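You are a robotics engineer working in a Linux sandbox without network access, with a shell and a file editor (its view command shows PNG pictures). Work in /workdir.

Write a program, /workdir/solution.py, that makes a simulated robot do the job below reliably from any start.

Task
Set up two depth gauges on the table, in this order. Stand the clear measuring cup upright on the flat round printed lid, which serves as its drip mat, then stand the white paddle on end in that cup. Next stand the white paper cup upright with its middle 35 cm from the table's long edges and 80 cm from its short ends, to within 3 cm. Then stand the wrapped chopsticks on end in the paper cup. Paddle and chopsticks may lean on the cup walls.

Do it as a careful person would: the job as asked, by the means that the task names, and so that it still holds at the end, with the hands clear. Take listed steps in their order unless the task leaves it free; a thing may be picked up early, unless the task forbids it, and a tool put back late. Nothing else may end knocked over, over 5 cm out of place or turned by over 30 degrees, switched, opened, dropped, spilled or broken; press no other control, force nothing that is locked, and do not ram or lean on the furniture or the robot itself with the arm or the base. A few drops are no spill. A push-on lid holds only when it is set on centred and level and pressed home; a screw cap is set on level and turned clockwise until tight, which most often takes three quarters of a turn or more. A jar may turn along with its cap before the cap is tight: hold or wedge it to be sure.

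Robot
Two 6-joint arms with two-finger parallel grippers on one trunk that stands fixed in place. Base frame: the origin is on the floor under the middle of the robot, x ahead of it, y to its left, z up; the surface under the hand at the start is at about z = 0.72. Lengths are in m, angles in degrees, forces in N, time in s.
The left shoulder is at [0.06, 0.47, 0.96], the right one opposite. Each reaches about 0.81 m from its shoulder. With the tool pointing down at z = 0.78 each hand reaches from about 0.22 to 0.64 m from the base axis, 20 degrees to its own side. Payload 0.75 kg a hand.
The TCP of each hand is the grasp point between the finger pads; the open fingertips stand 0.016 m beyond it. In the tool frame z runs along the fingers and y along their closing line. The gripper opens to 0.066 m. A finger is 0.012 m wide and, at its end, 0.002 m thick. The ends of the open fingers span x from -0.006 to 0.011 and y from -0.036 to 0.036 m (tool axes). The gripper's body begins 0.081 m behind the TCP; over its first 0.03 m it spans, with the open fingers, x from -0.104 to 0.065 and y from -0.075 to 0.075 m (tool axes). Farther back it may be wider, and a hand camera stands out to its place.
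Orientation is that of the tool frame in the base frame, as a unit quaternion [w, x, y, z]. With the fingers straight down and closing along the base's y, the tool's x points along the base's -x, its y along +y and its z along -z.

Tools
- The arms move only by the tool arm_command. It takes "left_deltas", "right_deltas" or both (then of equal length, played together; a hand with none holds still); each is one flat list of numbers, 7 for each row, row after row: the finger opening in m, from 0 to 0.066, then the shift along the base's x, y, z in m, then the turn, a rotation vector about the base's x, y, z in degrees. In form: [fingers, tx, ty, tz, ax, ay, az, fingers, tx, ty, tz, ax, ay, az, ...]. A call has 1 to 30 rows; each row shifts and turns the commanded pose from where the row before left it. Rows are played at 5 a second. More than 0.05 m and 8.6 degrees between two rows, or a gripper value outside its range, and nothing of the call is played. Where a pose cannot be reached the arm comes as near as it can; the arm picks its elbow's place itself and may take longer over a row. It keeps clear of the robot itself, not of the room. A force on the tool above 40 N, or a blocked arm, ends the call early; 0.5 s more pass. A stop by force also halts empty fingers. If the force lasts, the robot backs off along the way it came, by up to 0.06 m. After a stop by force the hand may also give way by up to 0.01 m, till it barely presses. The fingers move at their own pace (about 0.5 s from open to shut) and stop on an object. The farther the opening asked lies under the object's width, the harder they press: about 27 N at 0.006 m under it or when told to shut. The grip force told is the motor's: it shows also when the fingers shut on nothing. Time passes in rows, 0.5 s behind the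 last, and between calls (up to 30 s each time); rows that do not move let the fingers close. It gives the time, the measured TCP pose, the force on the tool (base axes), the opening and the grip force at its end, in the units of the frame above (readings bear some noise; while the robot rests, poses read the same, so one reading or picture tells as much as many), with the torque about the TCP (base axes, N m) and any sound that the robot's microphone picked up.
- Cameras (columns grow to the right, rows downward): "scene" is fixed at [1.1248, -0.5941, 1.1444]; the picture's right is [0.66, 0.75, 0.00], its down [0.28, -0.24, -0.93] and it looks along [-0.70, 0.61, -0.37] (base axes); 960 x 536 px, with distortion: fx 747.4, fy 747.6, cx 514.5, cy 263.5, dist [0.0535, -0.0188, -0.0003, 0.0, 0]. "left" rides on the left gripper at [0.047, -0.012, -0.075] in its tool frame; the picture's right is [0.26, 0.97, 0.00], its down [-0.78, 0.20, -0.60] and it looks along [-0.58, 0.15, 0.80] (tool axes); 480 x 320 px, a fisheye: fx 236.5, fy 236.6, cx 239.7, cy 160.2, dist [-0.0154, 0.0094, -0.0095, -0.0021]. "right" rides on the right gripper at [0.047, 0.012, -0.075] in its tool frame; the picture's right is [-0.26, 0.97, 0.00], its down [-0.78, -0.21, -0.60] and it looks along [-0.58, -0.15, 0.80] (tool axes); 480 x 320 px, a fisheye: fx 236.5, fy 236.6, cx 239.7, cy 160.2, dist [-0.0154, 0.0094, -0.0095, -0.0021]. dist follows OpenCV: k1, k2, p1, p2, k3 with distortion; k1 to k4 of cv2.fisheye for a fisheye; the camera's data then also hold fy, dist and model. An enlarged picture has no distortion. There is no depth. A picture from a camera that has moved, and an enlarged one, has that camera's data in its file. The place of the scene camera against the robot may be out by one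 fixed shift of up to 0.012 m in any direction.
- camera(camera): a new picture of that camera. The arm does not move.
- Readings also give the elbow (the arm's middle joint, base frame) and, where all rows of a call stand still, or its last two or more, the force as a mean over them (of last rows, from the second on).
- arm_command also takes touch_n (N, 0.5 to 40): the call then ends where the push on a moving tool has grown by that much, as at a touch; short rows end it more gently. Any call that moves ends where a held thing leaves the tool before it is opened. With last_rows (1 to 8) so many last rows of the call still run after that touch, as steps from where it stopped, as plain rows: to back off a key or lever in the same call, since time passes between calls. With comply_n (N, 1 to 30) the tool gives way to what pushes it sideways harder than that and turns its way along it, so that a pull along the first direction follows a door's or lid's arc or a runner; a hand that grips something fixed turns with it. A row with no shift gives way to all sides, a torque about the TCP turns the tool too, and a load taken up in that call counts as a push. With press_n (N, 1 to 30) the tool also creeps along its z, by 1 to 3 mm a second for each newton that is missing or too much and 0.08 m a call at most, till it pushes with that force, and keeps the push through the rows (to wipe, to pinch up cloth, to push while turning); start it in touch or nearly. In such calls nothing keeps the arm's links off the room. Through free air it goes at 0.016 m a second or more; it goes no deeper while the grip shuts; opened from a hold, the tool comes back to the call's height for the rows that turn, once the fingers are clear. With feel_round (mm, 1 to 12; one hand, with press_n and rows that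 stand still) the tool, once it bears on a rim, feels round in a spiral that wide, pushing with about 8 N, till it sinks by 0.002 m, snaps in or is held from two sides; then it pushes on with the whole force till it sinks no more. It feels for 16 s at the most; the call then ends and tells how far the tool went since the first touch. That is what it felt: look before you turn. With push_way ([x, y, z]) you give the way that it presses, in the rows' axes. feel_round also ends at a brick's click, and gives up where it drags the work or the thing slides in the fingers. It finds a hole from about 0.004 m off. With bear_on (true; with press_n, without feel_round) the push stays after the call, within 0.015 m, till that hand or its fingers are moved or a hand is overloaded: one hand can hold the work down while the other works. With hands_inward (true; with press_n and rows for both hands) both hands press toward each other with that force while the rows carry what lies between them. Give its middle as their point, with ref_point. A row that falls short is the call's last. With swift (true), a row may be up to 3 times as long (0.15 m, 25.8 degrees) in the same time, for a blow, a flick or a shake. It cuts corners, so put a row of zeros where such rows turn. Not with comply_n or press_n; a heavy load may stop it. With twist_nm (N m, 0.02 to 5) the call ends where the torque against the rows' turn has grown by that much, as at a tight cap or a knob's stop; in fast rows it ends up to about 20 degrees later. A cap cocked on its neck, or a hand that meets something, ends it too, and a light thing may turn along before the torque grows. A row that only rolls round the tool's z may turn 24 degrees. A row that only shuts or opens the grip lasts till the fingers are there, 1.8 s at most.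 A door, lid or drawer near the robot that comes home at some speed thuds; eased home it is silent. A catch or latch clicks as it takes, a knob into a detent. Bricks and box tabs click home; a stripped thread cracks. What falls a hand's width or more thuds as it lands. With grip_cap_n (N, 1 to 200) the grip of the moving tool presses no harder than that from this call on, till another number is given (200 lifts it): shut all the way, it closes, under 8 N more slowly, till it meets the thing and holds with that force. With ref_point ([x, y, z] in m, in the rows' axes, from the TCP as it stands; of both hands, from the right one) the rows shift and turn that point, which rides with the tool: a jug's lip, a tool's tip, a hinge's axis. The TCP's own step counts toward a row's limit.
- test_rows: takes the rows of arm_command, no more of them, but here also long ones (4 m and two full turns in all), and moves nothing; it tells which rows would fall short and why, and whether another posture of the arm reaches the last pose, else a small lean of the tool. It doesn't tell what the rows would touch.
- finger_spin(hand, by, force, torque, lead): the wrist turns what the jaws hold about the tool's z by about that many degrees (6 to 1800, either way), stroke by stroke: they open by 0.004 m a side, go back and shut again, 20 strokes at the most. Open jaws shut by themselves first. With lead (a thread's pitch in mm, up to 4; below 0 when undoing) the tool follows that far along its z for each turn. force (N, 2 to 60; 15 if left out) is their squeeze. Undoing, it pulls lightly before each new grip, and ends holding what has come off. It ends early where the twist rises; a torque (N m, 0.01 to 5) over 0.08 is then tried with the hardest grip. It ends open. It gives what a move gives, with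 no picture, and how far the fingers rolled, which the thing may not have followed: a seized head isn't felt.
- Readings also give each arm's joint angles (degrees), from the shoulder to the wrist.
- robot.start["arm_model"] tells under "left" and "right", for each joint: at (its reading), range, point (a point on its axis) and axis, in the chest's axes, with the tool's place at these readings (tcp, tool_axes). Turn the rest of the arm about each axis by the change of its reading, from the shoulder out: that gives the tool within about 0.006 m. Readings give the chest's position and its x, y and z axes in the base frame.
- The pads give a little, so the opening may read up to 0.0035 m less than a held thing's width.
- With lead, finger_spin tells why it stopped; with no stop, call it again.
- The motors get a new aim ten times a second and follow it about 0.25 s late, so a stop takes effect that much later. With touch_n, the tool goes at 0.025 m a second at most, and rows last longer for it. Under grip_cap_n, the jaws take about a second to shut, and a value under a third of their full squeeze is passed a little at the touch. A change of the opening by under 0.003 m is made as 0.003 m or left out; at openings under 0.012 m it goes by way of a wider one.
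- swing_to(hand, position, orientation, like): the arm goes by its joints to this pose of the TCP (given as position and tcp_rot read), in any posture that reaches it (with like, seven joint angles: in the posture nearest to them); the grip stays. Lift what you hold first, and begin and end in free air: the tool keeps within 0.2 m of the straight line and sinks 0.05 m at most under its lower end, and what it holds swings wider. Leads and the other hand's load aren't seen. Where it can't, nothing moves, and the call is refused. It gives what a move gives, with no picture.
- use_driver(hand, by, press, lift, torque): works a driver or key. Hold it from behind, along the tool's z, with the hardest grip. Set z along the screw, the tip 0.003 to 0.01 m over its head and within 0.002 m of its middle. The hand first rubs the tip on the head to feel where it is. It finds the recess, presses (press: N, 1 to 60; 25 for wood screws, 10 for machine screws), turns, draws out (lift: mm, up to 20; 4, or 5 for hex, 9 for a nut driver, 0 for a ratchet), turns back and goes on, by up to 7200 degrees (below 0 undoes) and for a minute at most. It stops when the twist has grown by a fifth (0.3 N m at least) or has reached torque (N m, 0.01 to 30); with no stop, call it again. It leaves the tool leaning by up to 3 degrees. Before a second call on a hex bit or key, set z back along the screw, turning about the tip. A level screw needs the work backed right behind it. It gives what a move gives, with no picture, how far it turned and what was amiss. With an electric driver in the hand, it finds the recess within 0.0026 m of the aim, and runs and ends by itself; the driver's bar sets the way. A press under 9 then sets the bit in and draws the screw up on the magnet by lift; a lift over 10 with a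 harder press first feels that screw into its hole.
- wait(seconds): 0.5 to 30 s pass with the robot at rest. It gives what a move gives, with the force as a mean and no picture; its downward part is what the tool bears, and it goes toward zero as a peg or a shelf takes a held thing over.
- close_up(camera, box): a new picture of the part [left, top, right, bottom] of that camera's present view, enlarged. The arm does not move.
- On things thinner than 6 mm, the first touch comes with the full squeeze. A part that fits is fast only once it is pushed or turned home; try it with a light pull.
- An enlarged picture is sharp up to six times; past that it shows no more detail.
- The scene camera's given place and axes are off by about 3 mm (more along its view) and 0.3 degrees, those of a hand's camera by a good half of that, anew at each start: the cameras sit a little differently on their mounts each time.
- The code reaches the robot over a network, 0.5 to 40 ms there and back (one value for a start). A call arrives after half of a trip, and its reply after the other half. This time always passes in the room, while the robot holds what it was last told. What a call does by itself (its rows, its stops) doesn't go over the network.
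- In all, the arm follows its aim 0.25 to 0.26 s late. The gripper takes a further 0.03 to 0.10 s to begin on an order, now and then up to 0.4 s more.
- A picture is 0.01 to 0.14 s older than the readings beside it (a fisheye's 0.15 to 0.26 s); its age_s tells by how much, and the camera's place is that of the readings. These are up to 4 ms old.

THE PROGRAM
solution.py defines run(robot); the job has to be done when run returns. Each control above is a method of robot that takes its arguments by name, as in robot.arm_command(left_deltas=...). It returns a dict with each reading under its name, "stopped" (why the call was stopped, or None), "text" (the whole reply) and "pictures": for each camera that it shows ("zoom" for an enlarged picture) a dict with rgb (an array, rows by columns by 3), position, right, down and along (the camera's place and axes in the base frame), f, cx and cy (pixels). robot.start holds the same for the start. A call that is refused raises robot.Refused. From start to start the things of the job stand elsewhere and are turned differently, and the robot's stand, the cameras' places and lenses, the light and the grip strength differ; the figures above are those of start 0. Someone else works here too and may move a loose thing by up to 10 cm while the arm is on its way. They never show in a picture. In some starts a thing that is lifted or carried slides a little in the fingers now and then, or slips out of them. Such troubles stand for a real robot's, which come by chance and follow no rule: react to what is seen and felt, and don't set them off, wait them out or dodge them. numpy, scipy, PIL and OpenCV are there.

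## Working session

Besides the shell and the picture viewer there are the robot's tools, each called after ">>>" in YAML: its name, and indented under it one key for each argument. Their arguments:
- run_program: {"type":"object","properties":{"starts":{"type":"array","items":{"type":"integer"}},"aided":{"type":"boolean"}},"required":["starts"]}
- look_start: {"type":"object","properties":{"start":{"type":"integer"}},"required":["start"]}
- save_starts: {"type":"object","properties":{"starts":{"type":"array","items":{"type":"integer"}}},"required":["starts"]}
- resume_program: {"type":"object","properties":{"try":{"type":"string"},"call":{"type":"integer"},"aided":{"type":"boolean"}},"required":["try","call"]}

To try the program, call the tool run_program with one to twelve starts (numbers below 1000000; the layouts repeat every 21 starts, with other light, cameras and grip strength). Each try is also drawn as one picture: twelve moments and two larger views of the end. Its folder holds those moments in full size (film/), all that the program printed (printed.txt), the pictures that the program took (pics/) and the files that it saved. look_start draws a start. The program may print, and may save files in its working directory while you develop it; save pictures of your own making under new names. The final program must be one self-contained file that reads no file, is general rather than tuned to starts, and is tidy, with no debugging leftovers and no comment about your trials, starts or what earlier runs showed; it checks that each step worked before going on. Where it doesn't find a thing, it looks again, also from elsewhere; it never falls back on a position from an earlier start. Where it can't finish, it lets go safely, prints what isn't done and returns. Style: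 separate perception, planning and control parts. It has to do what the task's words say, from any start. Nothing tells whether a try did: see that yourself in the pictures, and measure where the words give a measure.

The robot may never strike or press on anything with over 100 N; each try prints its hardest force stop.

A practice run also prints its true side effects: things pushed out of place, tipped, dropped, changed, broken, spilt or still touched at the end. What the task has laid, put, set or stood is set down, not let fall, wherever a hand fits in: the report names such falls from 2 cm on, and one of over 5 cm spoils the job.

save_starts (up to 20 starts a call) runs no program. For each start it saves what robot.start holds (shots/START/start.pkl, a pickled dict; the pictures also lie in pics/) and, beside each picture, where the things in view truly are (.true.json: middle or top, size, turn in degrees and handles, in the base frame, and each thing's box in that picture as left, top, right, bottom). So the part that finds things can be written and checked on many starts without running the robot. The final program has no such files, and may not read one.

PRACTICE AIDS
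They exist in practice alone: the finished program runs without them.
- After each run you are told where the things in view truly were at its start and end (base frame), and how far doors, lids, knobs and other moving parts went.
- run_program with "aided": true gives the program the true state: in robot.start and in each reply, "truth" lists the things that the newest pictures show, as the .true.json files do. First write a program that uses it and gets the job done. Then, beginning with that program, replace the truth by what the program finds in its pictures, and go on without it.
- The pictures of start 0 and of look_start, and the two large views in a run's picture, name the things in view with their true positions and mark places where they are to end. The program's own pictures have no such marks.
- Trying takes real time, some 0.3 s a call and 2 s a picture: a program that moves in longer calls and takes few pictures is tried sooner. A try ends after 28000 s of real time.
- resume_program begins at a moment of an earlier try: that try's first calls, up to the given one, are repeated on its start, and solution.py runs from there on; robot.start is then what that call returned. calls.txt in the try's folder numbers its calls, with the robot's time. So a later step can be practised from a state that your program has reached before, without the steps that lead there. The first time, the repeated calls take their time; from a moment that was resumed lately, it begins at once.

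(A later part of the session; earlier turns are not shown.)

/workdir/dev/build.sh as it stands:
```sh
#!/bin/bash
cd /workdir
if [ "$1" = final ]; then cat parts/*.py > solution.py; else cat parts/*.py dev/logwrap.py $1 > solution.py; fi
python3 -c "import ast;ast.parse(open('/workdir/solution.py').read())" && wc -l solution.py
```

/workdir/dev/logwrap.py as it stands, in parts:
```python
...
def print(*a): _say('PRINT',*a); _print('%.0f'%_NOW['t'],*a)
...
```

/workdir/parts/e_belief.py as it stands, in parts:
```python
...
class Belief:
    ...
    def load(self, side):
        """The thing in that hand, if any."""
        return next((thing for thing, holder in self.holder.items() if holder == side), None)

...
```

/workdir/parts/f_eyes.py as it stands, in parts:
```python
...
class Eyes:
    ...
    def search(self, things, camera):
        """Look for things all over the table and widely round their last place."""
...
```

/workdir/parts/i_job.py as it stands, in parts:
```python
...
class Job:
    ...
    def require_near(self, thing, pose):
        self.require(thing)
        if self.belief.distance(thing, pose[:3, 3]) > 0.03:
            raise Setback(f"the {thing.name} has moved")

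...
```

```bash
cd /workdir; cp solution.py dev/solution_035.py
sed -i 's/raise Setback(f"the {thing.name} has moved")/raise Setback(f"the {thing.name} moved")/' parts/i_job.py
dev/build.sh final; diff solution.py dev/solution_035.py
awk 'length>100' solution.py | wc -l
grep -n -i -E 'truth|aided|debug|open\(|pickle|savez|imwrite|TODO:|start [0-9]' solution.py
python3 -m pyflakes solution.py 2>&1 | head
```

```text
1696 solution.py
1562c1562
<             raise Setback(f"the {thing.name} moved")
---
>             raise Setback(f"the {thing.name} has moved")
0
python3.13: No module named pyflakes
```

>>> run_program:
  starts: [412,413,414,415,416,417,418,419,420,421,422,423]

```text
start 412: the program ran to its end; ended at 310 s after 193 calls; force stops 2, the hardest at 40 N; side effects: none; picture: runs/036_start412/film.png
truly, at the start (base frame, m): measuring cup middle [0.736, -0.306, 0.765], turned 13.0 degrees; moulded cup lid middle [0.62, -0.105, 0.722], turned -124.0 degrees; mixing paddle middle [0.692, 0.201, 0.724], turned 117.0 degrees; beaker top [0.736, -0.306, 0.724], turned 13.0 degrees; paper cup middle [0.329, -0.356, 0.773], turned -10.0 degrees; first drawing table top [0.45, 0.0, 0.72], turned -180.0 degrees; wrapped chopsticks middle [0.383, 0.095, 0.722], turned 9.0 degrees; line cup top [0.329, -0.356, 0.724], turned -10.0 degrees; soup spoon middle [0.555, -0.545, 0.726], turned 180.0 degrees
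truly, at the end (base frame, m): measuring cup middle [0.618, -0.104, 0.77], turned 39.0 degrees; moulded cup lid middle [0.62, -0.106, 0.722], turned -124.0 degrees; mixing paddle middle [0.609, -0.139, 0.825], turned 75.0 degrees; beaker top [0.618, -0.104, 0.729], turned 39.0 degrees; paper cup middle [0.451, 0.004, 0.773], turned 102.0 degrees; first drawing table top [0.45, 0.0, 0.72], turned -180.0 degrees; wrapped chopsticks middle [0.454, -0.026, 0.813], turned 94.0 degrees; line cup top [0.451, 0.004, 0.724], turned 102.0 degrees; soup spoon middle [0.555, -0.545, 0.726], turned 180.0 degrees

start 413: the program ran to its end; ended at 277 s after 180 calls; force stops 0; side effects: none; picture: runs/036_start413/film.png
truly, at the start (base frame, m): measuring cup middle [0.449, -0.431, 0.765], turned -99.0 degrees; moulded cup lid middle [0.532, -0.254, 0.722], turned -148.0 degrees; mixing paddle middle [0.509, 0.154, 0.724], turned -146.0 degrees; beaker top [0.449, -0.431, 0.724], turned -99.0 degrees; paper cup middle [0.304, -0.44, 0.773], turned -159.0 degrees; first drawing table top [0.55, -0.1, 0.72], turned -180.0 degrees; wrapped chopsticks middle [0.351, 0.139, 0.722], turned 104.0 degrees; line cup top [0.304, -0.44, 0.724], turned -159.0 degrees; soup spoon middle [0.488, -0.6, 0.726], turned 180.0 degrees
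truly, at the end (base frame, m): measuring cup middle [0.537, -0.26, 0.77], turned -104.0 degrees; moulded cup lid middle [0.532, -0.254, 0.722], turned -148.0 degrees; mixing paddle middle [0.561, -0.288, 0.824], turned 130.0 degrees; beaker top [0.537, -0.26, 0.729], turned -104.0 degrees; paper cup middle [0.55, -0.097, 0.773], turned -47.0 degrees; first drawing table top [0.55, -0.1, 0.72], turned -180.0 degrees; wrapped chopsticks middle [0.521, -0.087, 0.813], turned -21.0 degrees; line cup top [0.55, -0.097, 0.724], turned -47.0 degrees; soup spoon middle [0.488, -0.6, 0.726], turned 180.0 degrees

start 414: the program ran to its end; ended at 245 s after 157 calls; force stops 0; side effects: none; picture: runs/036_start414/film.png
truly, at the start (base frame, m): measuring cup middle [0.637, -0.32, 0.765], turned 60.0 degrees; moulded cup lid middle [0.532, -0.158, 0.722], turned -63.0 degrees; mixing paddle middle [0.504, 0.353, 0.724], turned 88.0 degrees; beaker top [0.637, -0.32, 0.724], turned 60.0 degrees; paper cup middle [0.254, -0.106, 0.773], turned -50.0 degrees; first drawing table top [0.55, 0.0, 0.72], turned 180.0 degrees; wrapped chopsticks middle [0.256, 0.329, 0.722], turned 86.0 degrees; line cup top [0.254, -0.106, 0.724], turned -50.0 degrees; soup spoon middle [0.502, -0.5, 0.726], turned 180.0 degrees
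truly, at the end (base frame, m): measuring cup middle [0.532, -0.154, 0.77], turned 85.0 degrees; moulded cup lid middle [0.532, -0.158, 0.722], turned -63.0 degrees; mixing paddle middle [0.502, -0.132, 0.824], turned -38.0 degrees; beaker top [0.532, -0.154, 0.729], turned 85.0 degrees; paper cup middle [0.551, -0.005, 0.773], turned 14.0 degrees; first drawing table top [0.55, 0.0, 0.72], turned 180.0 degrees; wrapped chopsticks middle [0.549, 0.026, 0.813], turned 96.0 degrees; line cup top [0.551, -0.005, 0.724], turned 14.0 degrees; soup spoon middle [0.502, -0.5, 0.726], turned 180.0 degrees
Setback: lost sight of the measuring cup.

start 415: the program ran to its end; ended at 381 s after 232 calls; force stops 0; side effects: none; picture: runs/036_start415/film.png
truly, at the start (base frame, m): measuring cup middle [0.574, -0.339, 0.765], turned -99.0 degrees; moulded cup lid middle [0.514, -0.136, 0.722], turned -146.0 degrees; mixing paddle middle [0.639, 0.251, 0.724], turned 107.0 degrees; beaker top [0.574, -0.339, 0.724], turned -99.0 degrees; paper cup middle [0.457, -0.275, 0.773], turned 17.0 degrees; first drawing table top [0.5, 0.15, 0.72], turned 180.0 degrees; wrapped chopsticks middle [0.433, 0.354, 0.722], turned -159.0 degrees; line cup top [0.457, -0.275, 0.724], turned 17.0 degrees; soup spoon middle [0.605, -0.523, 0.726], turned 180.0 degrees
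truly, at the end (base frame, m): measuring cup middle [0.514, -0.131, 0.77], turned -56.0 degrees; moulded cup lid middle [0.517, -0.134, 0.722], turned -146.0 degrees; mixing paddle middle [0.525, -0.096, 0.824], turned -108.0 degrees; beaker top [0.514, -0.131, 0.729], turned -56.0 degrees; paper cup middle [0.502, 0.155, 0.773], turned 92.0 degrees; first drawing table top [0.5, 0.15, 0.72], turned 180.0 degrees; wrapped chopsticks middle [0.532, 0.161, 0.813], turned -168.0 degrees; line cup top [0.502, 0.155, 0.724], turned 92.0 degrees

start 416: the program ran to its end; ended at 378 s after 356 calls; force stops 0; side effects: none; picture: runs/036_start416/film.png
truly, at the start (base frame, m): measuring cup middle [0.521, -0.313, 0.765], turned 84.0 degrees; moulded cup lid middle [0.671, -0.176, 0.722], turned 143.0 degrees; mixing paddle middle [0.55, 0.126, 0.724], turned -103.0 degrees; beaker top [0.521, -0.313, 0.724], turned 84.0 degrees; paper cup middle [0.382, -0.306, 0.773], turned -161.0 degrees; first drawing table top [0.5, -0.05, 0.72], turned 180.0 degrees; wrapped chopsticks middle [0.377, 0.225, 0.722], turned 45.0 degrees; line cup top [0.382, -0.306, 0.724], turned -161.0 degrees; soup spoon middle [0.605, -0.585, 0.726], turned 180.0 degrees
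truly, at the end (base frame, m): measuring cup middle [0.578, -0.363, 0.765], turned 84.0 degrees; moulded cup lid middle [0.671, -0.176, 0.722], turned 143.0 degrees; mixing paddle middle [0.55, 0.126, 0.724], turned -103.0 degrees; beaker top [0.578, -0.363, 0.724], turned 84.0 degrees; paper cup middle [0.382, -0.306, 0.773], turned -161.0 degrees; first drawing table top [0.5, -0.05, 0.72], turned 180.0 degrees; wrapped chopsticks middle [0.377, 0.225, 0.722], turned 45.0 degrees
Setback: lost sight of the measuring cup.
Setback: lost sight of the measuring cup.
Setback: lost sight of the measuring cup.
Setback: lost sight of the measuring cup.
Setback: lost sight of the measuring cup.
Setback: lost sight of the measuring cup.
Setback: lost sight of the measuring cup.
Setback: lost sight of the measuring cup.
Setback: lost sight of the measuring cup.
Not done: the measuring cup upright on the lid.
Not done: the paddle on end in the measuring cup.
Not done: the paper cup upright in the middle of the table.
Not done: the chopsticks on end in the paper cup.

start 417: the program ran to its end; ended at 292 s after 187 calls; force stops 0; side effects: none; picture: runs/036_start417/film.png
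truly, at the start (base frame, m): measuring cup middle [0.683, -0.497, 0.765], turned -125.0 degrees; moulded cup lid middle [0.683, -0.296, 0.722], turned 36.0 degrees; mixing paddle middle [0.677, 0.211, 0.724], turned 93.0 degrees; beaker top [0.683, -0.497, 0.724], turned -125.0 degrees; paper cup middle [0.333, -0.372, 0.773], turned -117.0 degrees; first drawing table top [0.5, 0.0, 0.72], turned 180.0 degrees; wrapped chopsticks middle [0.425, 0.118, 0.722], turned 163.0 degrees; line cup top [0.333, -0.372, 0.724], turned -117.0 degrees; soup spoon middle [0.605, -0.685, 0.726], turned 180.0 degrees
truly, at the end (base frame, m): measuring cup middle [0.683, -0.295, 0.77], turned -120.0 degrees; moulded cup lid middle [0.683, -0.297, 0.722], turned 36.0 degrees; mixing paddle middle [0.72, -0.298, 0.824], turned 177.0 degrees; beaker top [0.683, -0.295, 0.729], turned -120.0 degrees; paper cup middle [0.502, 0.005, 0.773], turned -171.0 degrees; first drawing table top [0.5, 0.0, 0.72], turned 180.0 degrees; wrapped chopsticks middle [0.514, -0.022, 0.813], turned -66.0 degrees; line cup top [0.502, 0.005, 0.724], turned -171.0 degrees

start 418: the program ran to its end; ended at 278 s after 186 calls; force stops 0; side effects: none; picture: runs/036_start418/film.png
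truly, at the start (base frame, m): measuring cup middle [0.763, -0.395, 0.765], turned -108.0 degrees; moulded cup lid middle [0.496, -0.409, 0.722], turned 80.0 degrees; mixing paddle middle [0.566, 0.132, 0.724], turned 150.0 degrees; beaker top [0.763, -0.395, 0.724], turned -108.0 degrees; paper cup middle [0.334, -0.356, 0.773], turned 127.0 degrees; first drawing table top [0.5, 0.0, 0.72], turned -180.0 degrees; wrapped chopsticks middle [0.274, 0.15, 0.722], turned -52.0 degrees; line cup top [0.334, -0.356, 0.724], turned 127.0 degrees
truly, at the end (base frame, m): measuring cup middle [0.501, -0.409, 0.77], turned -37.0 degrees; moulded cup lid middle [0.498, -0.408, 0.722], turned 79.0 degrees; mixing paddle middle [0.516, -0.443, 0.825], turned 115.0 degrees; beaker top [0.501, -0.409, 0.729], turned -37.0 degrees; paper cup middle [0.5, 0.002, 0.773], turned -127.0 degrees; first drawing table top [0.5, 0.0, 0.72], turned -180.0 degrees; wrapped chopsticks middle [0.503, -0.028, 0.813], turned -83.0 degrees; line cup top [0.5, 0.002, 0.724], turned -127.0 degrees

start 419: the program ran to its end; ended at 331 s after 206 calls; force stops 0; side effects: none; picture: runs/036_start419/film.png
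truly, at the start (base frame, m): measuring cup middle [0.747, -0.36, 0.765], turned 179.0 degrees; moulded cup lid middle [0.669, -0.242, 0.722], turned -174.0 degrees; mixing paddle middle [0.622, 0.313, 0.724], turned 17.0 degrees; beaker top [0.747, -0.36, 0.724], turned 179.0 degrees; paper cup middle [0.403, -0.297, 0.773], turned 59.0 degrees; first drawing table top [0.45, 0.0, 0.72], turned 180.0 degrees; wrapped chopsticks middle [0.399, 0.347, 0.722], turned -75.0 degrees; line cup top [0.403, -0.297, 0.724], turned 59.0 degrees; soup spoon middle [0.555, -0.572, 0.726], turned 180.0 degrees
truly, at the end (base frame, m): measuring cup middle [0.668, -0.243, 0.77], turned -165.0 degrees; moulded cup lid middle [0.668, -0.242, 0.722], turned -174.0 degrees; mixing paddle middle [0.689, -0.214, 0.825], turned -126.0 degrees; beaker top [0.668, -0.243, 0.729], turned -165.0 degrees; paper cup middle [0.447, 0.0, 0.773], turned 28.0 degrees; first drawing table top [0.45, 0.0, 0.72], turned 180.0 degrees; wrapped chopsticks middle [0.476, -0.011, 0.813], turned 159.0 degrees; line cup top [0.447, 0.0, 0.724], turned 28.0 degrees
Setback: the paddle slipped out of the fingers.

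start 420: the program ran to its end; ended at 280 s after 178 calls; force stops 0; side effects: none; picture: runs/036_start420/film.png
truly, at the start (base frame, m): measuring cup middle [0.588, -0.372, 0.765], turned 52.0 degrees; moulded cup lid middle [0.499, -0.19, 0.722], turned -179.0 degrees; mixing paddle middle [0.605, 0.312, 0.724], turned -125.0 degrees; beaker top [0.588, -0.372, 0.724], turned 52.0 degrees; paper cup middle [0.27, -0.278, 0.773], turned 115.0 degrees; first drawing table top [0.5, -0.05, 0.72], turned 180.0 degrees; wrapped chopsticks middle [0.293, 0.104, 0.722], turned 164.0 degrees; line cup top [0.27, -0.278, 0.724], turned 115.0 degrees; soup spoon middle [0.487, -0.55, 0.726], turned 180.0 degrees
truly, at the end (base frame, m): measuring cup middle [0.502, -0.194, 0.77], turned 81.0 degrees; moulded cup lid middle [0.498, -0.191, 0.722], turned -179.0 degrees; mixing paddle middle [0.529, -0.219, 0.824], turned 137.0 degrees; beaker top [0.502, -0.194, 0.729], turned 81.0 degrees; paper cup middle [0.498, -0.052, 0.773], turned -111.0 degrees; first drawing table top [0.5, -0.05, 0.72], turned 180.0 degrees; wrapped chopsticks middle [0.468, -0.046, 0.813], turned -13.0 degrees; line cup top [0.498, -0.052, 0.724], turned -111.0 degrees; soup spoon middle [0.487, -0.55, 0.726], turned 180.0 degrees

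start 421: the program ran to its end; ended at 305 s after 191 calls; force stops 0; side effects: none; picture: runs/036_start421/film.png
truly, at the start (base frame, m): measuring cup middle [0.761, -0.482, 0.765], turned 34.0 degrees; moulded cup lid middle [0.624, -0.145, 0.722], turned -155.0 degrees; mixing paddle middle [0.602, 0.266, 0.724], turned 34.0 degrees; beaker top [0.761, -0.482, 0.724], turned 34.0 degrees; paper cup middle [0.514, -0.272, 0.773], turned -1.0 degrees; first drawing table top [0.5, -0.1, 0.72], turned 180.0 degrees; wrapped chopsticks middle [0.338, 0.261, 0.722], turned -136.0 degrees; line cup top [0.514, -0.272, 0.724], turned -1.0 degrees
truly, at the end (base frame, m): measuring cup middle [0.622, -0.15, 0.77], turned 13.0 degrees; moulded cup lid middle [0.625, -0.145, 0.722], turned -155.0 degrees; mixing paddle middle [0.649, -0.126, 0.825], turned -138.0 degrees; beaker top [0.622, -0.15, 0.729], turned 13.0 degrees; paper cup middle [0.495, -0.102, 0.773], turned 22.0 degrees; first drawing table top [0.5, -0.1, 0.72], turned 180.0 degrees; wrapped chopsticks middle [0.494, -0.072, 0.813], turned -86.0 degrees; line cup top [0.495, -0.102, 0.724], turned 22.0 degrees

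start 422: the program ran to its end; ended at 361 s after 228 calls; force stops 0; side effects: none; picture: runs/036_start422/film.png
truly, at the start (base frame, m): measuring cup middle [0.678, -0.451, 0.765], turned 57.0 degrees; moulded cup lid middle [0.471, -0.278, 0.722], turned -172.0 degrees; mixing paddle middle [0.678, 0.221, 0.724], turned -72.0 degrees; beaker top [0.678, -0.451, 0.724], turned 57.0 degrees; paper cup middle [0.331, -0.278, 0.773], turned -70.0 degrees; first drawing table top [0.45, -0.1, 0.72], turned -180.0 degrees; wrapped chopsticks middle [0.311, 0.286, 0.722], turned -64.0 degrees; line cup top [0.331, -0.278, 0.724], turned -70.0 degrees; soup spoon middle [0.604, -0.6, 0.726], turned 180.0 degrees
truly, at the end (base frame, m): measuring cup middle [0.475, -0.279, 0.77], turned 101.0 degrees; moulded cup lid middle [0.472, -0.278, 0.722], turned -172.0 degrees; mixing paddle middle [0.507, -0.296, 0.824], turned 153.0 degrees; beaker top [0.475, -0.279, 0.729], turned 101.0 degrees; paper cup middle [0.448, -0.1, 0.773], turned -40.0 degrees; first drawing table top [0.45, -0.1, 0.72], turned -180.0 degrees; wrapped chopsticks middle [0.453, -0.07, 0.813], turned 85.0 degrees; line cup top [0.448, -0.1, 0.724], turned -40.0 degrees
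Setback: lost sight of the paddle.
Setback: the paddle slipped out of the fingers.
Setback: the paddle moved.

start 423: the program ran to its end; ended at 318 s after 214 calls; force stops 0; side effects: none; picture: runs/036_start423/film.png
truly, at the start (base frame, m): measuring cup middle [0.59, -0.469, 0.765], turned -179.0 degrees; moulded cup lid middle [0.663, -0.19, 0.722], turned 163.0 degrees; mixing paddle middle [0.546, 0.153, 0.724], turned -64.0 degrees; beaker top [0.59, -0.469, 0.724], turned -179.0 degrees; paper cup middle [0.265, -0.357, 0.773], turned 92.0 degrees; first drawing table top [0.5, -0.05, 0.72], turned 180.0 degrees; wrapped chopsticks middle [0.411, 0.116, 0.722], turned 89.0 degrees; line cup top [0.265, -0.357, 0.724], turned 92.0 degrees
truly, at the end (base frame, m): measuring cup middle [0.665, -0.191, 0.77], turned -135.0 degrees; moulded cup lid middle [0.662, -0.191, 0.722], turned 163.0 degrees; mixing paddle middle [0.648, -0.224, 0.824], turned 63.0 degrees; beaker top [0.665, -0.191, 0.729], turned -135.0 degrees; paper cup middle [0.499, -0.042, 0.773], turned -124.0 degrees; first drawing table top [0.5, -0.05, 0.72], turned 180.0 degrees; wrapped chopsticks middle [0.498, -0.012, 0.813], turned 91.0 degrees; line cup top [0.499, -0.042, 0.724], turned -124.0 degrees; soup spoon middle [0.555, -0.55, 0.726], turned 180.0 degrees
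```

View /workdir/runs/036_start416/film.png

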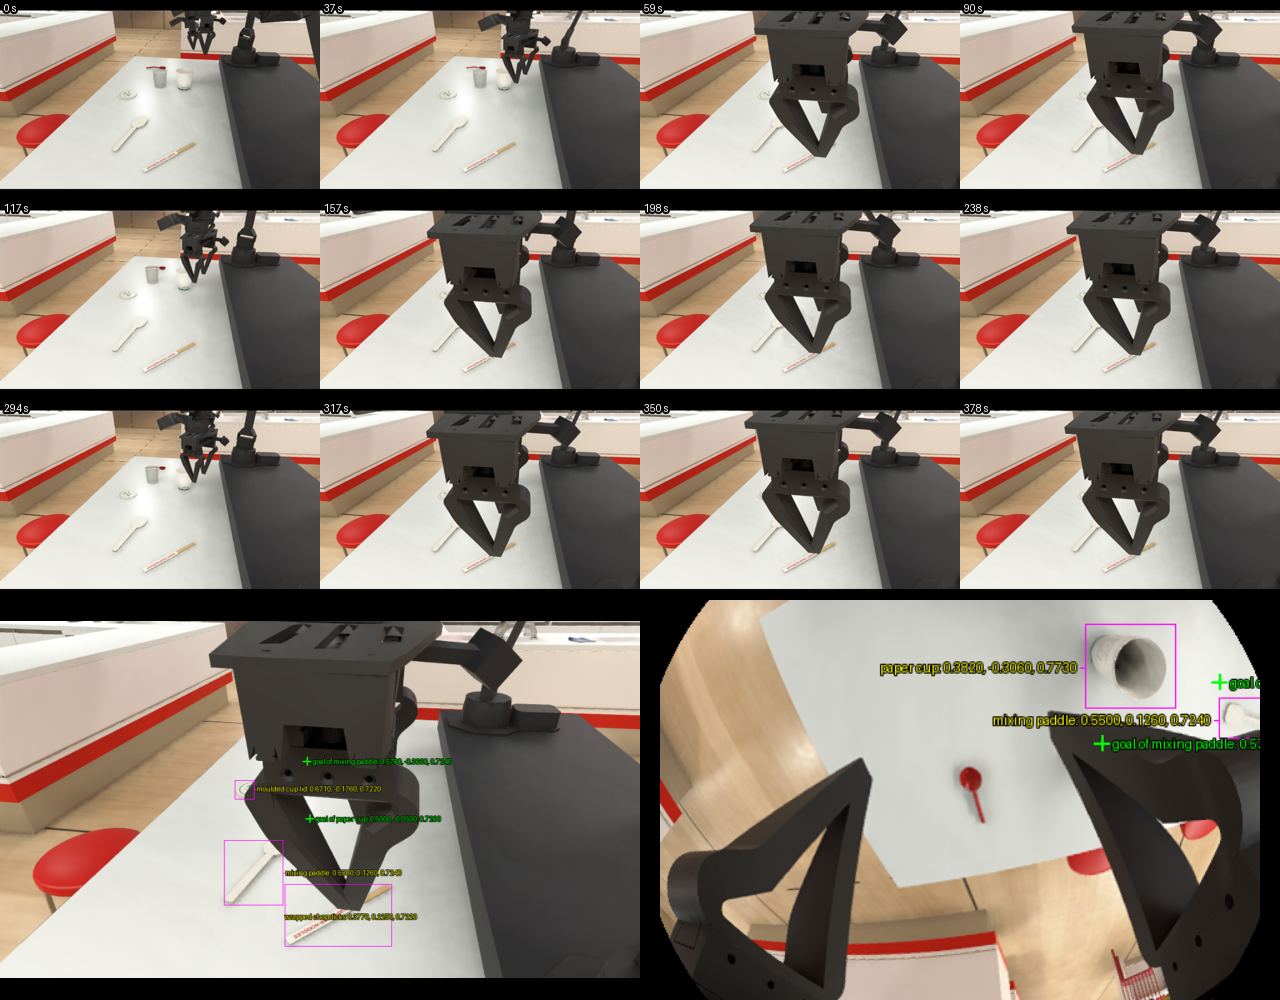

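```bash
cd /workdir; cp solution.py dev/solution_036.py; head -110 runs/036_start416/calls.txt | cut -c1-150; ls runs/036_start416/pics | wc -l; ls dev
```

```text
1 4.6 s arm_command
2 4.7 s camera
3 8.0 s arm_command
4 8.1 s camera
5 12.0 s arm_command
6 12.0 s camera
7 16.1 s arm_command
8 16.2 s camera
9 19.2 s arm_command
10 19.2 s camera
11 22.3 s arm_command
12 22.4 s camera
13 22.8 s camera
14 24.0 s close_up
15 24.2 s close_up
16 24.5 s close_up
17 26.2 s close_up
18 27.8 s close_up
19 28.0 s camera
20 29.2 s close_up
21 29.7 s close_up
22 30.0 s close_up
23 30.3 s close_up
24 30.7 s camera
25 31.4 s close_up
26 32.2 s close_up
27 32.5 s close_up
28 36.5 s arm_command
29 36.5 s camera
30 37.7 s close_up
31 38.0 s close_up
32 38.2 s close_up
33 42.3 s arm_command
34 42.4 s camera
35 43.2 s close_up
36 43.7 s close_up
37 47.8 s arm_command
38 52.5 s arm_command
39 52.5 s camera
40 53.7 s close_up
41 54.0 s camera
42 54.5 s close_up
43 59.2 s arm_command
44 59.2 s camera
45 59.7 s close_up
46 60.2 s close_up
47 60.6 s camera
48 61.2 s close_up
49 62.6 s close_up
50 63.1 s close_up
51 63.3 s close_up
52 63.5 s close_up
53 64.6 s camera
54 65.7 s close_up
55 66.0 s close_up
56 66.3 s close_up
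57 66.7 s camera
58 67.6 s close_up
59 68.1 s close_up
60 68.4 s close_up
61 68.7 s close_up
62 73.5 s arm_command
63 73.5 s camera
64 74.1 s close_up
65 74.8 s close_up
66 75.1 s close_up
67 75.4 s close_up
68 79.8 s arm_command
69 79.8 s camera
70 80.5 s close_up
71 81.0 s close_up
72 85.2 s arm_command
73 89.0 s arm_command
74 89.0 s camera
75 90.0 s close_up
76 90.3 s camera
77 90.8 s close_up
78 96.5 s arm_command
79 96.5 s camera
80 97.0 s close_up
81 97.4 s close_up
82 97.9 s camera
83 98.8 s camera
84 99.6 s close_up
85 99.9 s camera
86 100.4 s close_up
87 100.8 s close_up
88 101.1 s close_up
89 101.3 s close_up
90 102.2 s camera
91 103.0 s close_up
92 103.3 s close_up
93 103.7 s camera
94 104.2 s close_up
95 104.7 s close_up
96 105.0 s close_up
97 105.4 s close_up
98 109.5 s arm_command
99 109.5 s camera
100 110.1 s close_up
101 110.8 s close_up
102 111.0 s close_up
103 111.3 s close_up
104 115.7 s arm_command
105 115.8 s camera
106 116.5 s close_up
107 116.9 s close_up
108 121.0 s arm_command
109 124.9 s arm_command
110 124.9 s camera
608
a.png
an1.py
an2.py
an3.py
an4.py
an5.py
an6.py
an7.py
an8.py
an9.py
b.png
bench.py
build.sh
common.py
deck.py
e1.py
e2.py
e3.py
ed.py
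exp1.py
exp2.py
exp3.py
exp4.py
exp5.py
exp6.py
exp7.py
geo.py
health.py
hyp.py
jumps.py
kin.py
lag.py
lay.py
lib.py
logwrap.py
m0.png
m1.png
m2.png
m3.png
moves.py
o1.txt
o2.txt
replay.py
resume_shim.py
solution_021.py
solution_035.py
solution_036.py
t_cal.py
t_far.py
t_lay.py
t_plan.py
t_refit.py
t_scan.py
t_table.py
t_table2.py
t_tint.py
t_white.py
tips.py
tr.sh
vb.py
vf.py
```

```bash
cd /workdir; ls runs/036_start416/pics | head -80 | tr '\n' ' '; echo; cat > /tmp/cams.py <<'E'
import json,glob,re,numpy as np
seen={}
for f in glob.glob('/workdir/runs/*/pics/000_scene.json')+glob.glob('/workdir/shots/*/pics/000_scene.json'):
    m=re.search(r'(?:start|shots/)(\d+)/',f); s=int(m.group(1))
    d=json.load(open(f)); seen[s]=d
for s in sorted(seen,key=lambda s:(s%21,s)):
    d=seen[s]; print(s%21,s,np.round(d['position'],2),np.round(d['along'],2),round(d.get('f',d.get('fx',0))))
E
python3 /tmp/cams.py | awk '{printf "%s;  ", $0; if (NR%2==0) print ""}'
```

```text
000_left.json 000_left.png 000_right.json 000_right.png 000_scene.json 000_scene.png 002_left.json 002_left.png 005_right.json 005_right.png 007_left.json 007_left.png 010_right.json 010_right.png 012_left.json 012_left.png 015_right.json 015_right.png 016_scene.json 016_scene.png 017_zoom.json 017_zoom.png 018_zoom.json 018_zoom.png 019_zoom.json 019_zoom.png 020_zoom.json 020_zoom.png 021_zoom.json 021_zoom.png 022_left.json 022_left.png 024_zoom.json 024_zoom.png 025_zoom.json 025_zoom.png 026_zoom.json 026_zoom.png 027_zoom.json 027_zoom.png 028_right.json 028_right.png 029_zoom.json 029_zoom.png 030_zoom.json 030_zoom.png 031_zoom.json 031_zoom.png 034_left.json 034_left.png 035_zoom.json 035_zoom.png 036_zoom.json 036_zoom.png 037_zoom.json 037_zoom.png 040_right.json 040_right.png 041_zoom.json 041_zoom.png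 042_zoom.json 042_zoom.png 046_right.json 046_right.png 047_zoom.json 047_zoom.png 049_scene.json 049_scene.png 050_zoom.json 050_zoom.png 053_scene.json 053_scene.png 054_zoom.json 054_zoom.png 055_zoom.json 055_zoom.png 056_scene.json 056_scene.png 057_zoom.json 057_zoom.png 
0 0 [ 1.12 -0.59  1.14] [-0.7   0.61 -0.37] 747;  0 21 [1.29 0.2  1.2 ] [-0.89 -0.2  -0.42] 718;  
0 105 [ 0.14 -0.96  1.08] [ 0.36  0.89 -0.27] 747;  0 126 [ 0.69 -0.91  1.15] [-0.35  0.85 -0.39] 747;  
0 210 [ 1.04 -0.69  1.15] [-0.62  0.68 -0.38] 747;  0 315 [1.52 0.49 1.36] [-0.81 -0.39 -0.43] 747;  
0 420 [ 0.57 -0.9   1.28] [-0.24  0.81 -0.54] 723;  1 1 [ 0.76 -1.24  1.14] [-0.37  0.88 -0.31] 747;  
1 22 [0.42 1.08 1.46] [ 0.06 -0.87 -0.49] 747;  1 106 [1.44 0.2  1.26] [-0.85 -0.3  -0.43] 747;  
1 127 [ 0.49 -1.21  1.27] [-0.04  0.9  -0.42] 747;  1 211 [ 0.95 -1.49  1.34] [-0.4   0.84 -0.37] 747;  
1 316 [ 1.16 -1.04  1.16] [-0.68  0.65 -0.33] 747;  1 400 [0.62 0.77 1.32] [-0.17 -0.81 -0.56] 538;  
1 421 [1.19 0.48 1.25] [-0.65 -0.56 -0.51] 630;  2 2 [0.99 0.65 1.24] [-0.53 -0.68 -0.51] 561;  
2 23 [1.28 0.22 1.25] [-0.81 -0.32 -0.49] 635;  2 107 [0.73 0.74 1.31] [-0.31 -0.76 -0.57] 535;  
2 128 [ 0.59 -1.    1.06] [-0.17  0.94 -0.3 ] 741;  2 212 [1.04 0.58 1.26] [-0.58 -0.62 -0.53] 549;  
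2 317 [ 0.6  -1.22  1.22] [-0.26  0.89 -0.37] 747;  2 401 [ 0.84 -0.9   1.13] [-0.4   0.82 -0.4 ] 676;  
2 422 [ 0.54 -1.02  1.03] [-0.11  0.96 -0.25] 746;  3 3 [1.33 0.02 1.21] [-0.91 -0.17 -0.38] 747;  
3 24 [1.23 0.21 1.26] [-0.81 -0.36 -0.46] 712;  3 108 [1.05 0.41 1.23] [-0.64 -0.59 -0.5 ] 579;  
3 129 [ 1.14 -0.95  1.14] [-0.76  0.58 -0.29] 725;  3 213 [ 0.95 -0.8   1.13] [-0.59  0.71 -0.38] 707;  
3 318 [ 0.79 -0.9   1.17] [-0.44  0.79 -0.43] 676;  3 402 [ 0.74 -0.95  1.06] [-0.39  0.87 -0.3 ] 722;  
3 423 [0.79 0.61 1.26] [-0.37 -0.76 -0.53] 552;  4 4 [ 1.   -0.71  1.09] [-0.7   0.64 -0.32] 747;  
4 25 [ 0.96 -0.99  1.29] [-0.66  0.61 -0.44] 747;  4 109 [ 0.33 -0.98  1.15] [ 0.03  0.91 -0.41] 745;  
4 130 [1.24 0.11 1.24] [-0.86 -0.28 -0.43] 747;  4 214 [ 0.42 -1.24  1.21] [-0.12  0.93 -0.35] 747;  
4 319 [ 0.42 -1.    1.05] [-0.07  0.96 -0.29] 742;  4 403 [1.16 0.03 1.24] [-0.86 -0.2  -0.47] 747;  
5 5 [1.09 0.39 1.19] [-0.75 -0.47 -0.47] 627;  5 26 [ 0.5  -0.95  1.15] [-0.2   0.91 -0.36] 747;  
5 110 [ 0.15 -0.95  1.03] [ 0.26  0.94 -0.23] 747;  5 131 [0.5  0.76 1.2 ] [-0.06 -0.91 -0.42] 697;  
5 215 [ 0.51 -0.96  1.08] [-0.21  0.94 -0.28] 747;  5 320 [ 0.4  -0.98  1.07] [-0.11  0.95 -0.28] 747;  
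5 404 [ 0.14 -0.92  1.15] [ 0.17  0.91 -0.39] 747;  6 6 [ 0.8  -0.84  1.11] [-0.45  0.83 -0.32] 747;  
6 27 [ 0.24 -0.96  1.14] [ 0.05  0.94 -0.34] 747;  6 111 [ 1.09 -0.5   1.25] [-0.71  0.53 -0.47] 747;  
6 132 [0.89 0.71 1.25] [-0.51 -0.69 -0.52] 553;  6 216 [ 0.44 -0.94  1.17] [-0.16  0.91 -0.39] 747;  
6 321 [1.17 0.38 1.21] [-0.79 -0.4  -0.46] 624;  6 405 [1.07 0.53 1.22] [-0.69 -0.54 -0.49] 577;  
6 50007 [1.55 0.12 1.41] [-0.89 -0.08 -0.45] 747;  7 7 [ 1.09 -0.65  1.11] [-0.66  0.69 -0.31] 747;  
7 28 [ 1.03 -0.67  1.21] [-0.6   0.68 -0.42] 747;  7 112 [ 0.99 -0.69  1.24] [-0.56  0.68 -0.47] 747;  
7 133 [1.29 0.42 1.23] [-0.78 -0.43 -0.46] 629;  7 217 [ 0.88 -0.82  1.06] [-0.49  0.84 -0.25] 747;  
7 238 [0.92 0.74 1.26] [-0.46 -0.72 -0.52] 551;  7 301 [ 1.   -0.74  1.09] [-0.58  0.76 -0.28] 747;  
7 322 [ 0.79 -1.16  1.28] [-0.4   0.84 -0.36] 747;  7 406 [ 0.3  -0.9   1.14] [ 0.07  0.93 -0.36] 747;  
8 8 [ 0.72 -0.82  1.16] [-0.32  0.84 -0.44] 639;  8 29 [-0.05 -1.04  1.34] [ 0.46  0.78 -0.42] 747;  
8 113 [1.1  0.46 1.2 ] [-0.7  -0.56 -0.43] 702;  8 134 [ 0.96 -1.07  1.2 ] [-0.61  0.71 -0.35] 747;  
8 218 [ 0.8  -0.82  1.03] [-0.42  0.87 -0.27] 675;  8 302 [1.15 0.36 1.23] [-0.76 -0.46 -0.46] 707;  
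8 407 [ 0.13 -0.78  1.17] [ 0.43  0.8  -0.41] 747;  9 9 [0.83 0.71 1.26] [-0.42 -0.77 -0.47] 679;  
9 30 [1.05 0.57 1.22] [-0.63 -0.64 -0.43] 709;  9 114 [ 1.   -0.74  1.25] [-0.56  0.62 -0.55] 634;  
9 135 [ 0.72 -1.16  1.19] [-0.4   0.83 -0.38] 747;  9 219 [1.31 0.24 1.2 ] [-0.86 -0.35 -0.37] 747;  
9 303 [ 0.34 -1.01  1.07] [ 0.13  0.95 -0.28] 747;  9 408 [ 0.93 -1.08  1.17] [-0.61  0.71 -0.36] 747;  
10 10 [1.24 0.18 1.21] [-0.81 -0.38 -0.44] 714;  10 31 [ 0.86 -1.19  1.08] [-0.54  0.8  -0.25] 747;  
10 115 [ 0.76 -1.29  1.35] [-0.24  0.86 -0.46] 747;  10 136 [ 0.44 -1.23  1.24] [-0.06  0.91 -0.4 ] 747;  
10 220 [ 0.53 -1.26  1.16] [-0.19  0.93 -0.32] 747;  10 304 [ 0.55 -1.24  1.2 ] [-0.2   0.9  -0.38] 747;  
10 409 [ 0.78 -0.97  1.12] [-0.35  0.86 -0.39] 675;  11 11 [0.24 0.9  1.1 ] [ 0.26 -0.92 -0.28] 747;  
11 32 [1.39 0.25 1.25] [-0.85 -0.29 -0.45] 701;  11 116 [ 0.82 -0.93  1.22] [-0.38  0.81 -0.45] 732;  
11 137 [ 1.36 -0.25  1.19] [-0.9   0.23 -0.37] 734;  11 200 [ 0.78 -1.21  1.27] [-0.4   0.83 -0.4 ] 747;  
11 305 [ 0.68 -1.01  1.13] [-0.29  0.89 -0.35] 747;  11 410 [ 1.16 -1.11  1.34] [-0.5   0.76 -0.41] 747;  
12 12 [1.17 0.05 1.16] [-0.92 -0.08 -0.38] 747;  12 33 [0.79 1.02 1.38] [-0.31 -0.83 -0.46] 747;  
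12 117 [1.05 0.4  1.19] [-0.72 -0.52 -0.46] 599;  12 201 [0.98 0.51 1.16] [-0.63 -0.64 -0.43] 597;  
12 306 [0.39 0.8  1.23] [-0.05 -0.89 -0.46] 663;  12 411 [ 1.   -0.58  1.04] [-0.73  0.63 -0.26] 737;  
13 13 [ 0.84 -0.86  1.17] [-0.44  0.8  -0.4 ] 745;  13 34 [ 0.62 -0.92  1.23] [-0.23  0.86 -0.46] 747;  
13 118 [ 0.87 -0.86  1.14] [-0.47  0.8  -0.37] 747;  13 139 [1.21 0.38 1.25] [-0.69 -0.51 -0.52] 553;  
13 202 [ 0.83 -0.87  1.16] [-0.44  0.81 -0.39] 747;  13 307 [ 0.36 -0.96  1.17] [ 0.07  0.92 -0.39] 747;  
13 412 [ 0.83 -1.25  1.2 ] [-0.33  0.9  -0.29] 747;  14 14 [ 1.01 -0.73  1.08] [-0.71  0.65 -0.28] 747;  
14 35 [1.38 0.44 1.36] [-0.79 -0.42 -0.44] 747;  14 119 [1.14 0.22 1.21] [-0.82 -0.35 -0.46] 659;  
14 203 [ 0.45 -1.02  1.07] [-0.16  0.95 -0.29] 747;  14 308 [0.69 0.66 1.22] [-0.34 -0.81 -0.48] 582;  
14 413 [1.04 0.36 1.24] [-0.71 -0.49 -0.5 ] 591;  15 15 [ 0.7  -1.1   1.25] [-0.38  0.84 -0.39] 747;  
15 36 [1.29 0.32 1.2 ] [-0.87 -0.32 -0.37] 747;  15 120 [ 0.5  -0.86  1.1 ] [-0.14  0.93 -0.35] 710;  
15 204 [ 0.67 -0.75  1.26] [-0.35  0.75 -0.56] 603;  15 309 [0.89 0.71 1.31] [-0.49 -0.66 -0.57] 584;  
15 414 [ 1.01 -0.88  1.32] [-0.66  0.59 -0.47] 747;  16 16 [ 1.44 -0.43  1.19] [-0.92  0.24 -0.31] 683;  
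16 37 [ 0.91 -1.07  1.21] [-0.54  0.77 -0.34] 747;  16 121 [ 0.66 -0.85  1.08] [-0.29  0.9  -0.32] 726;  
16 205 [ 0.71 -0.8   1.2 ] [-0.33  0.83 -0.45] 664;  16 310 [ 0.96 -0.68  1.18] [-0.55  0.71 -0.43] 712;  
16 415 [ 1.17 -0.48  1.14] [-0.77  0.53 -0.36] 747;  16 4321 [ 1.2  -0.37  1.23] [-0.79  0.41 -0.45] 747;  
17 17 [ 0.47 -0.82  1.1 ] [-0.09  0.93 -0.35] 714;  17 38 [ 0.41 -0.84  1.04] [-0.01  0.96 -0.27] 726;  
17 101 [ 0.55 -1.19  1.14] [-0.12  0.96 -0.26] 747;  17 122 [ 0.92 -0.68  1.03] [-0.62  0.74 -0.24] 747;  
17 206 [ 0.66 -0.79  1.1 ] [-0.32  0.87 -0.36] 717;  17 311 [1.15 0.8  1.3 ] [-0.6  -0.69 -0.39] 747;  
17 416 [0.3  0.71 1.21] [ 0.13 -0.87 -0.48] 592;  18 18 [1.29 0.2  1.25] [-0.81 -0.34 -0.48] 673;  
18 39 [0.69 0.73 1.31] [-0.22 -0.8  -0.56] 517;  18 102 [ 0.54 -1.26  1.24] [-0.17  0.91 -0.38] 747;  
18 123 [0.76 0.73 1.27] [-0.28 -0.8  -0.53] 548;  18 207 [ 0.06 -1.    1.11] [ 0.49  0.82 -0.29] 747;  
18 312 [ 0.84 -0.96  1.19] [-0.41  0.8  -0.45] 648;  18 417 [ 1.2  -0.66  1.16] [-0.72  0.57 -0.4 ] 698;  
18 777123 [ 1.22 -0.92  1.17] [-0.76  0.56 -0.33] 703;  19 19 [1.02 0.49 1.21] [-0.59 -0.66 -0.47] 608;  
19 103 [ 0.91 -0.84  1.13] [-0.52  0.76 -0.4 ] 649;  19 124 [ 0.48 -0.97  1.11] [-0.01  0.94 -0.34] 732;  
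19 208 [1.05 0.47 1.21] [-0.6  -0.64 -0.48] 639;  19 313 [ 1.3  -0.12  1.18] [-0.91 -0.02 -0.42] 733;  
19 418 [1.52 0.36 1.29] [-0.83 -0.41 -0.37] 747;  20 20 [ 0.07 -0.79  1.15] [ 0.51  0.77 -0.37] 747;  
20 104 [ 0.56 -0.87  1.18] [-0.1   0.89 -0.45] 676;  20 125 [1.13 0.6  1.26] [-0.62 -0.59 -0.51] 619;  
20 209 [1.35 0.22 1.19] [-0.88 -0.26 -0.4 ] 742;  20 314 [ 0.08 -0.79  1.17] [ 0.5   0.77 -0.4 ] 747;  
20 419 [1.32 0.29 1.23] [-0.83 -0.32 -0.45] 694;  
```

```bash
cd /workdir; ls runs/036_start416/pics/*.png | sed -n 30,75p | xargs -n1 basename | tr '\n' ' '; cat > /tmp/mont.py <<'E'
import sys,cv2,numpy as np
d=sys.argv[1]; ims=[]
for n in sys.argv[2:]:
    im=cv2.imread(f'{d}/{n}.png'); s=min(480/im.shape[1],320/im.shape[0])
    im=cv2.resize(im,None,fx=s,fy=s,interpolation=cv2.INTER_AREA); c=np.zeros((320,480,3),np.uint8); c[:im.shape[0],:im.shape[1]]=im
    cv2.putText(c,n,(5,18),0,0.6,(0,0,255),2); ims.append(c)
while len(ims)%3: ims.append(ims[0]*0)
cv2.imwrite('/workdir/dev/m0.png',np.vstack([np.hstack(ims[i:i+3]) for i in range(0,len(ims),3)]))
E
cat dev/replay.py | head -60; cat dev/vf.py
```

```text
041_zoom.png 042_zoom.png 046_right.png 047_zoom.png 049_scene.png 050_zoom.png 053_scene.png 054_zoom.png 055_zoom.png 056_scene.png 057_zoom.png 058_zoom.png 059_zoom.png 060_zoom.png 061_zoom.png 062_left.png 063_zoom.png 065_zoom.png 066_zoom.png 067_right.png 068_zoom.png 069_zoom.png 070_zoom.png 071_zoom.png 074_left.png 075_zoom.png 076_zoom.png 077_zoom.png 078_zoom.png 081_right.png 082_zoom.png 083_zoom.png 087_right.png 088_zoom.png 089_scene.png 090_zoom.png 093_scene.png 094_zoom.png 095_zoom.png 096_left.png 097_right.png 098_zoom.png 099_scene.png 100_zoom.png 101_zoom.png 102_zoom.png # replay.py: exec a run's own solution on its log up to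 call N; gives G (globals) and J (job)
import pickle,glob,cv2,numpy as np,os,sys
class Done(BaseException): pass
def replay(run,N=10**9,src=None,hook=None):
    d=glob.glob(f'/workdir/runs/{run}')[0]; log=pickle.load(open(d+'/log.pkl','rb'))
    def un(r):
        r=dict(r); r['pictures']={c:{**p,'rgb':cv2.imdecode(p['rgb'],1)} for c,p in r['pictures'].items()}; return r
    class R:
        class Refused(Exception): pass
        start=un(log[0][2]); i=0
        def __getattr__(s,n):
            def call(**kw):
                s.i+=1
                if s.i>=min(N+1,len(log)): raise Done
                assert log[s.i][0]==n,(s.i,n,log[s.i][0]); return un(log[s.i][2])
            return call
    G={}; src=src or (d+'/solution.py' if os.path.exists(d+'/solution.py') else '/workdir/solution.py')
    exec(compile(open(src).read(),src,'exec'),G)
    if hook: hook(G)
    try: G['_run'](G['_Rec'](R()))
    except Done: pass
    return G,G['_NOW']['job']
# view fits: vf.py run i j k ... ; red = expected, green = fitted; prefix e to show edges
from lib import *
import sys
BY={t.name:t for t in (TABLE,*THINGS)}
def open_run(run):
    d=glob.glob(f'/workdir/runs/{run}')[0]
    return pickle.load(open(d+'/log.pkl','rb')),pickle.load(open(d+'/fits.pkl','rb'))
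_W={}
def white_of(log,c):
    k=(id(log),len(log),c)
    if k not in _W:
        d=dict(log[0][2]['pictures'][c]); d['rgb']=cv2.imdecode(d['rgb'],1); _W[k]=Picture(c,d).table_colour()
    return _W[k]
def pic_of(log,f):
    d=dict(list(log[f['n']][2]['pictures'].values())[0]); d['rgb']=cv2.imdecode(d['rgb'],1); return Picture(f['cam'],d,white_of(log,f['cam']),f['finest'])
def fitsize(p,W=640,H=430): return min(W/p.size[0],H/p.size[1])
if __name__=='__main__':
    ims=[]
    for a in sys.argv[1:]:
        if 'start' in a: log,F=open_run(a); continue
        f=F[int(a.lstrip('er'))]; p=pic_of(log,f); th=BY[f['thing']]
        im=draw(p,[] if a[0] in 'er' else [(th,f['expected'],(255,0,0)),(th,f['pose'],(0,200,0))],fitsize(p),edges=a[0]=='e')
        cv2.putText(im,'%s %.2f %.2f'%(a,f['seen'],f['support']),(5,20),0,.6,(255,0,255),2); ims.append(im)
    montage(ims,3,'a.png')
```

```bash
cd /workdir; python3 /tmp/mont.py runs/036_start416/pics 040_right 042_zoom 046_right 047_zoom 081_right 083_zoom 087_right 088_zoom 089_scene
```

```text
(no output)
```

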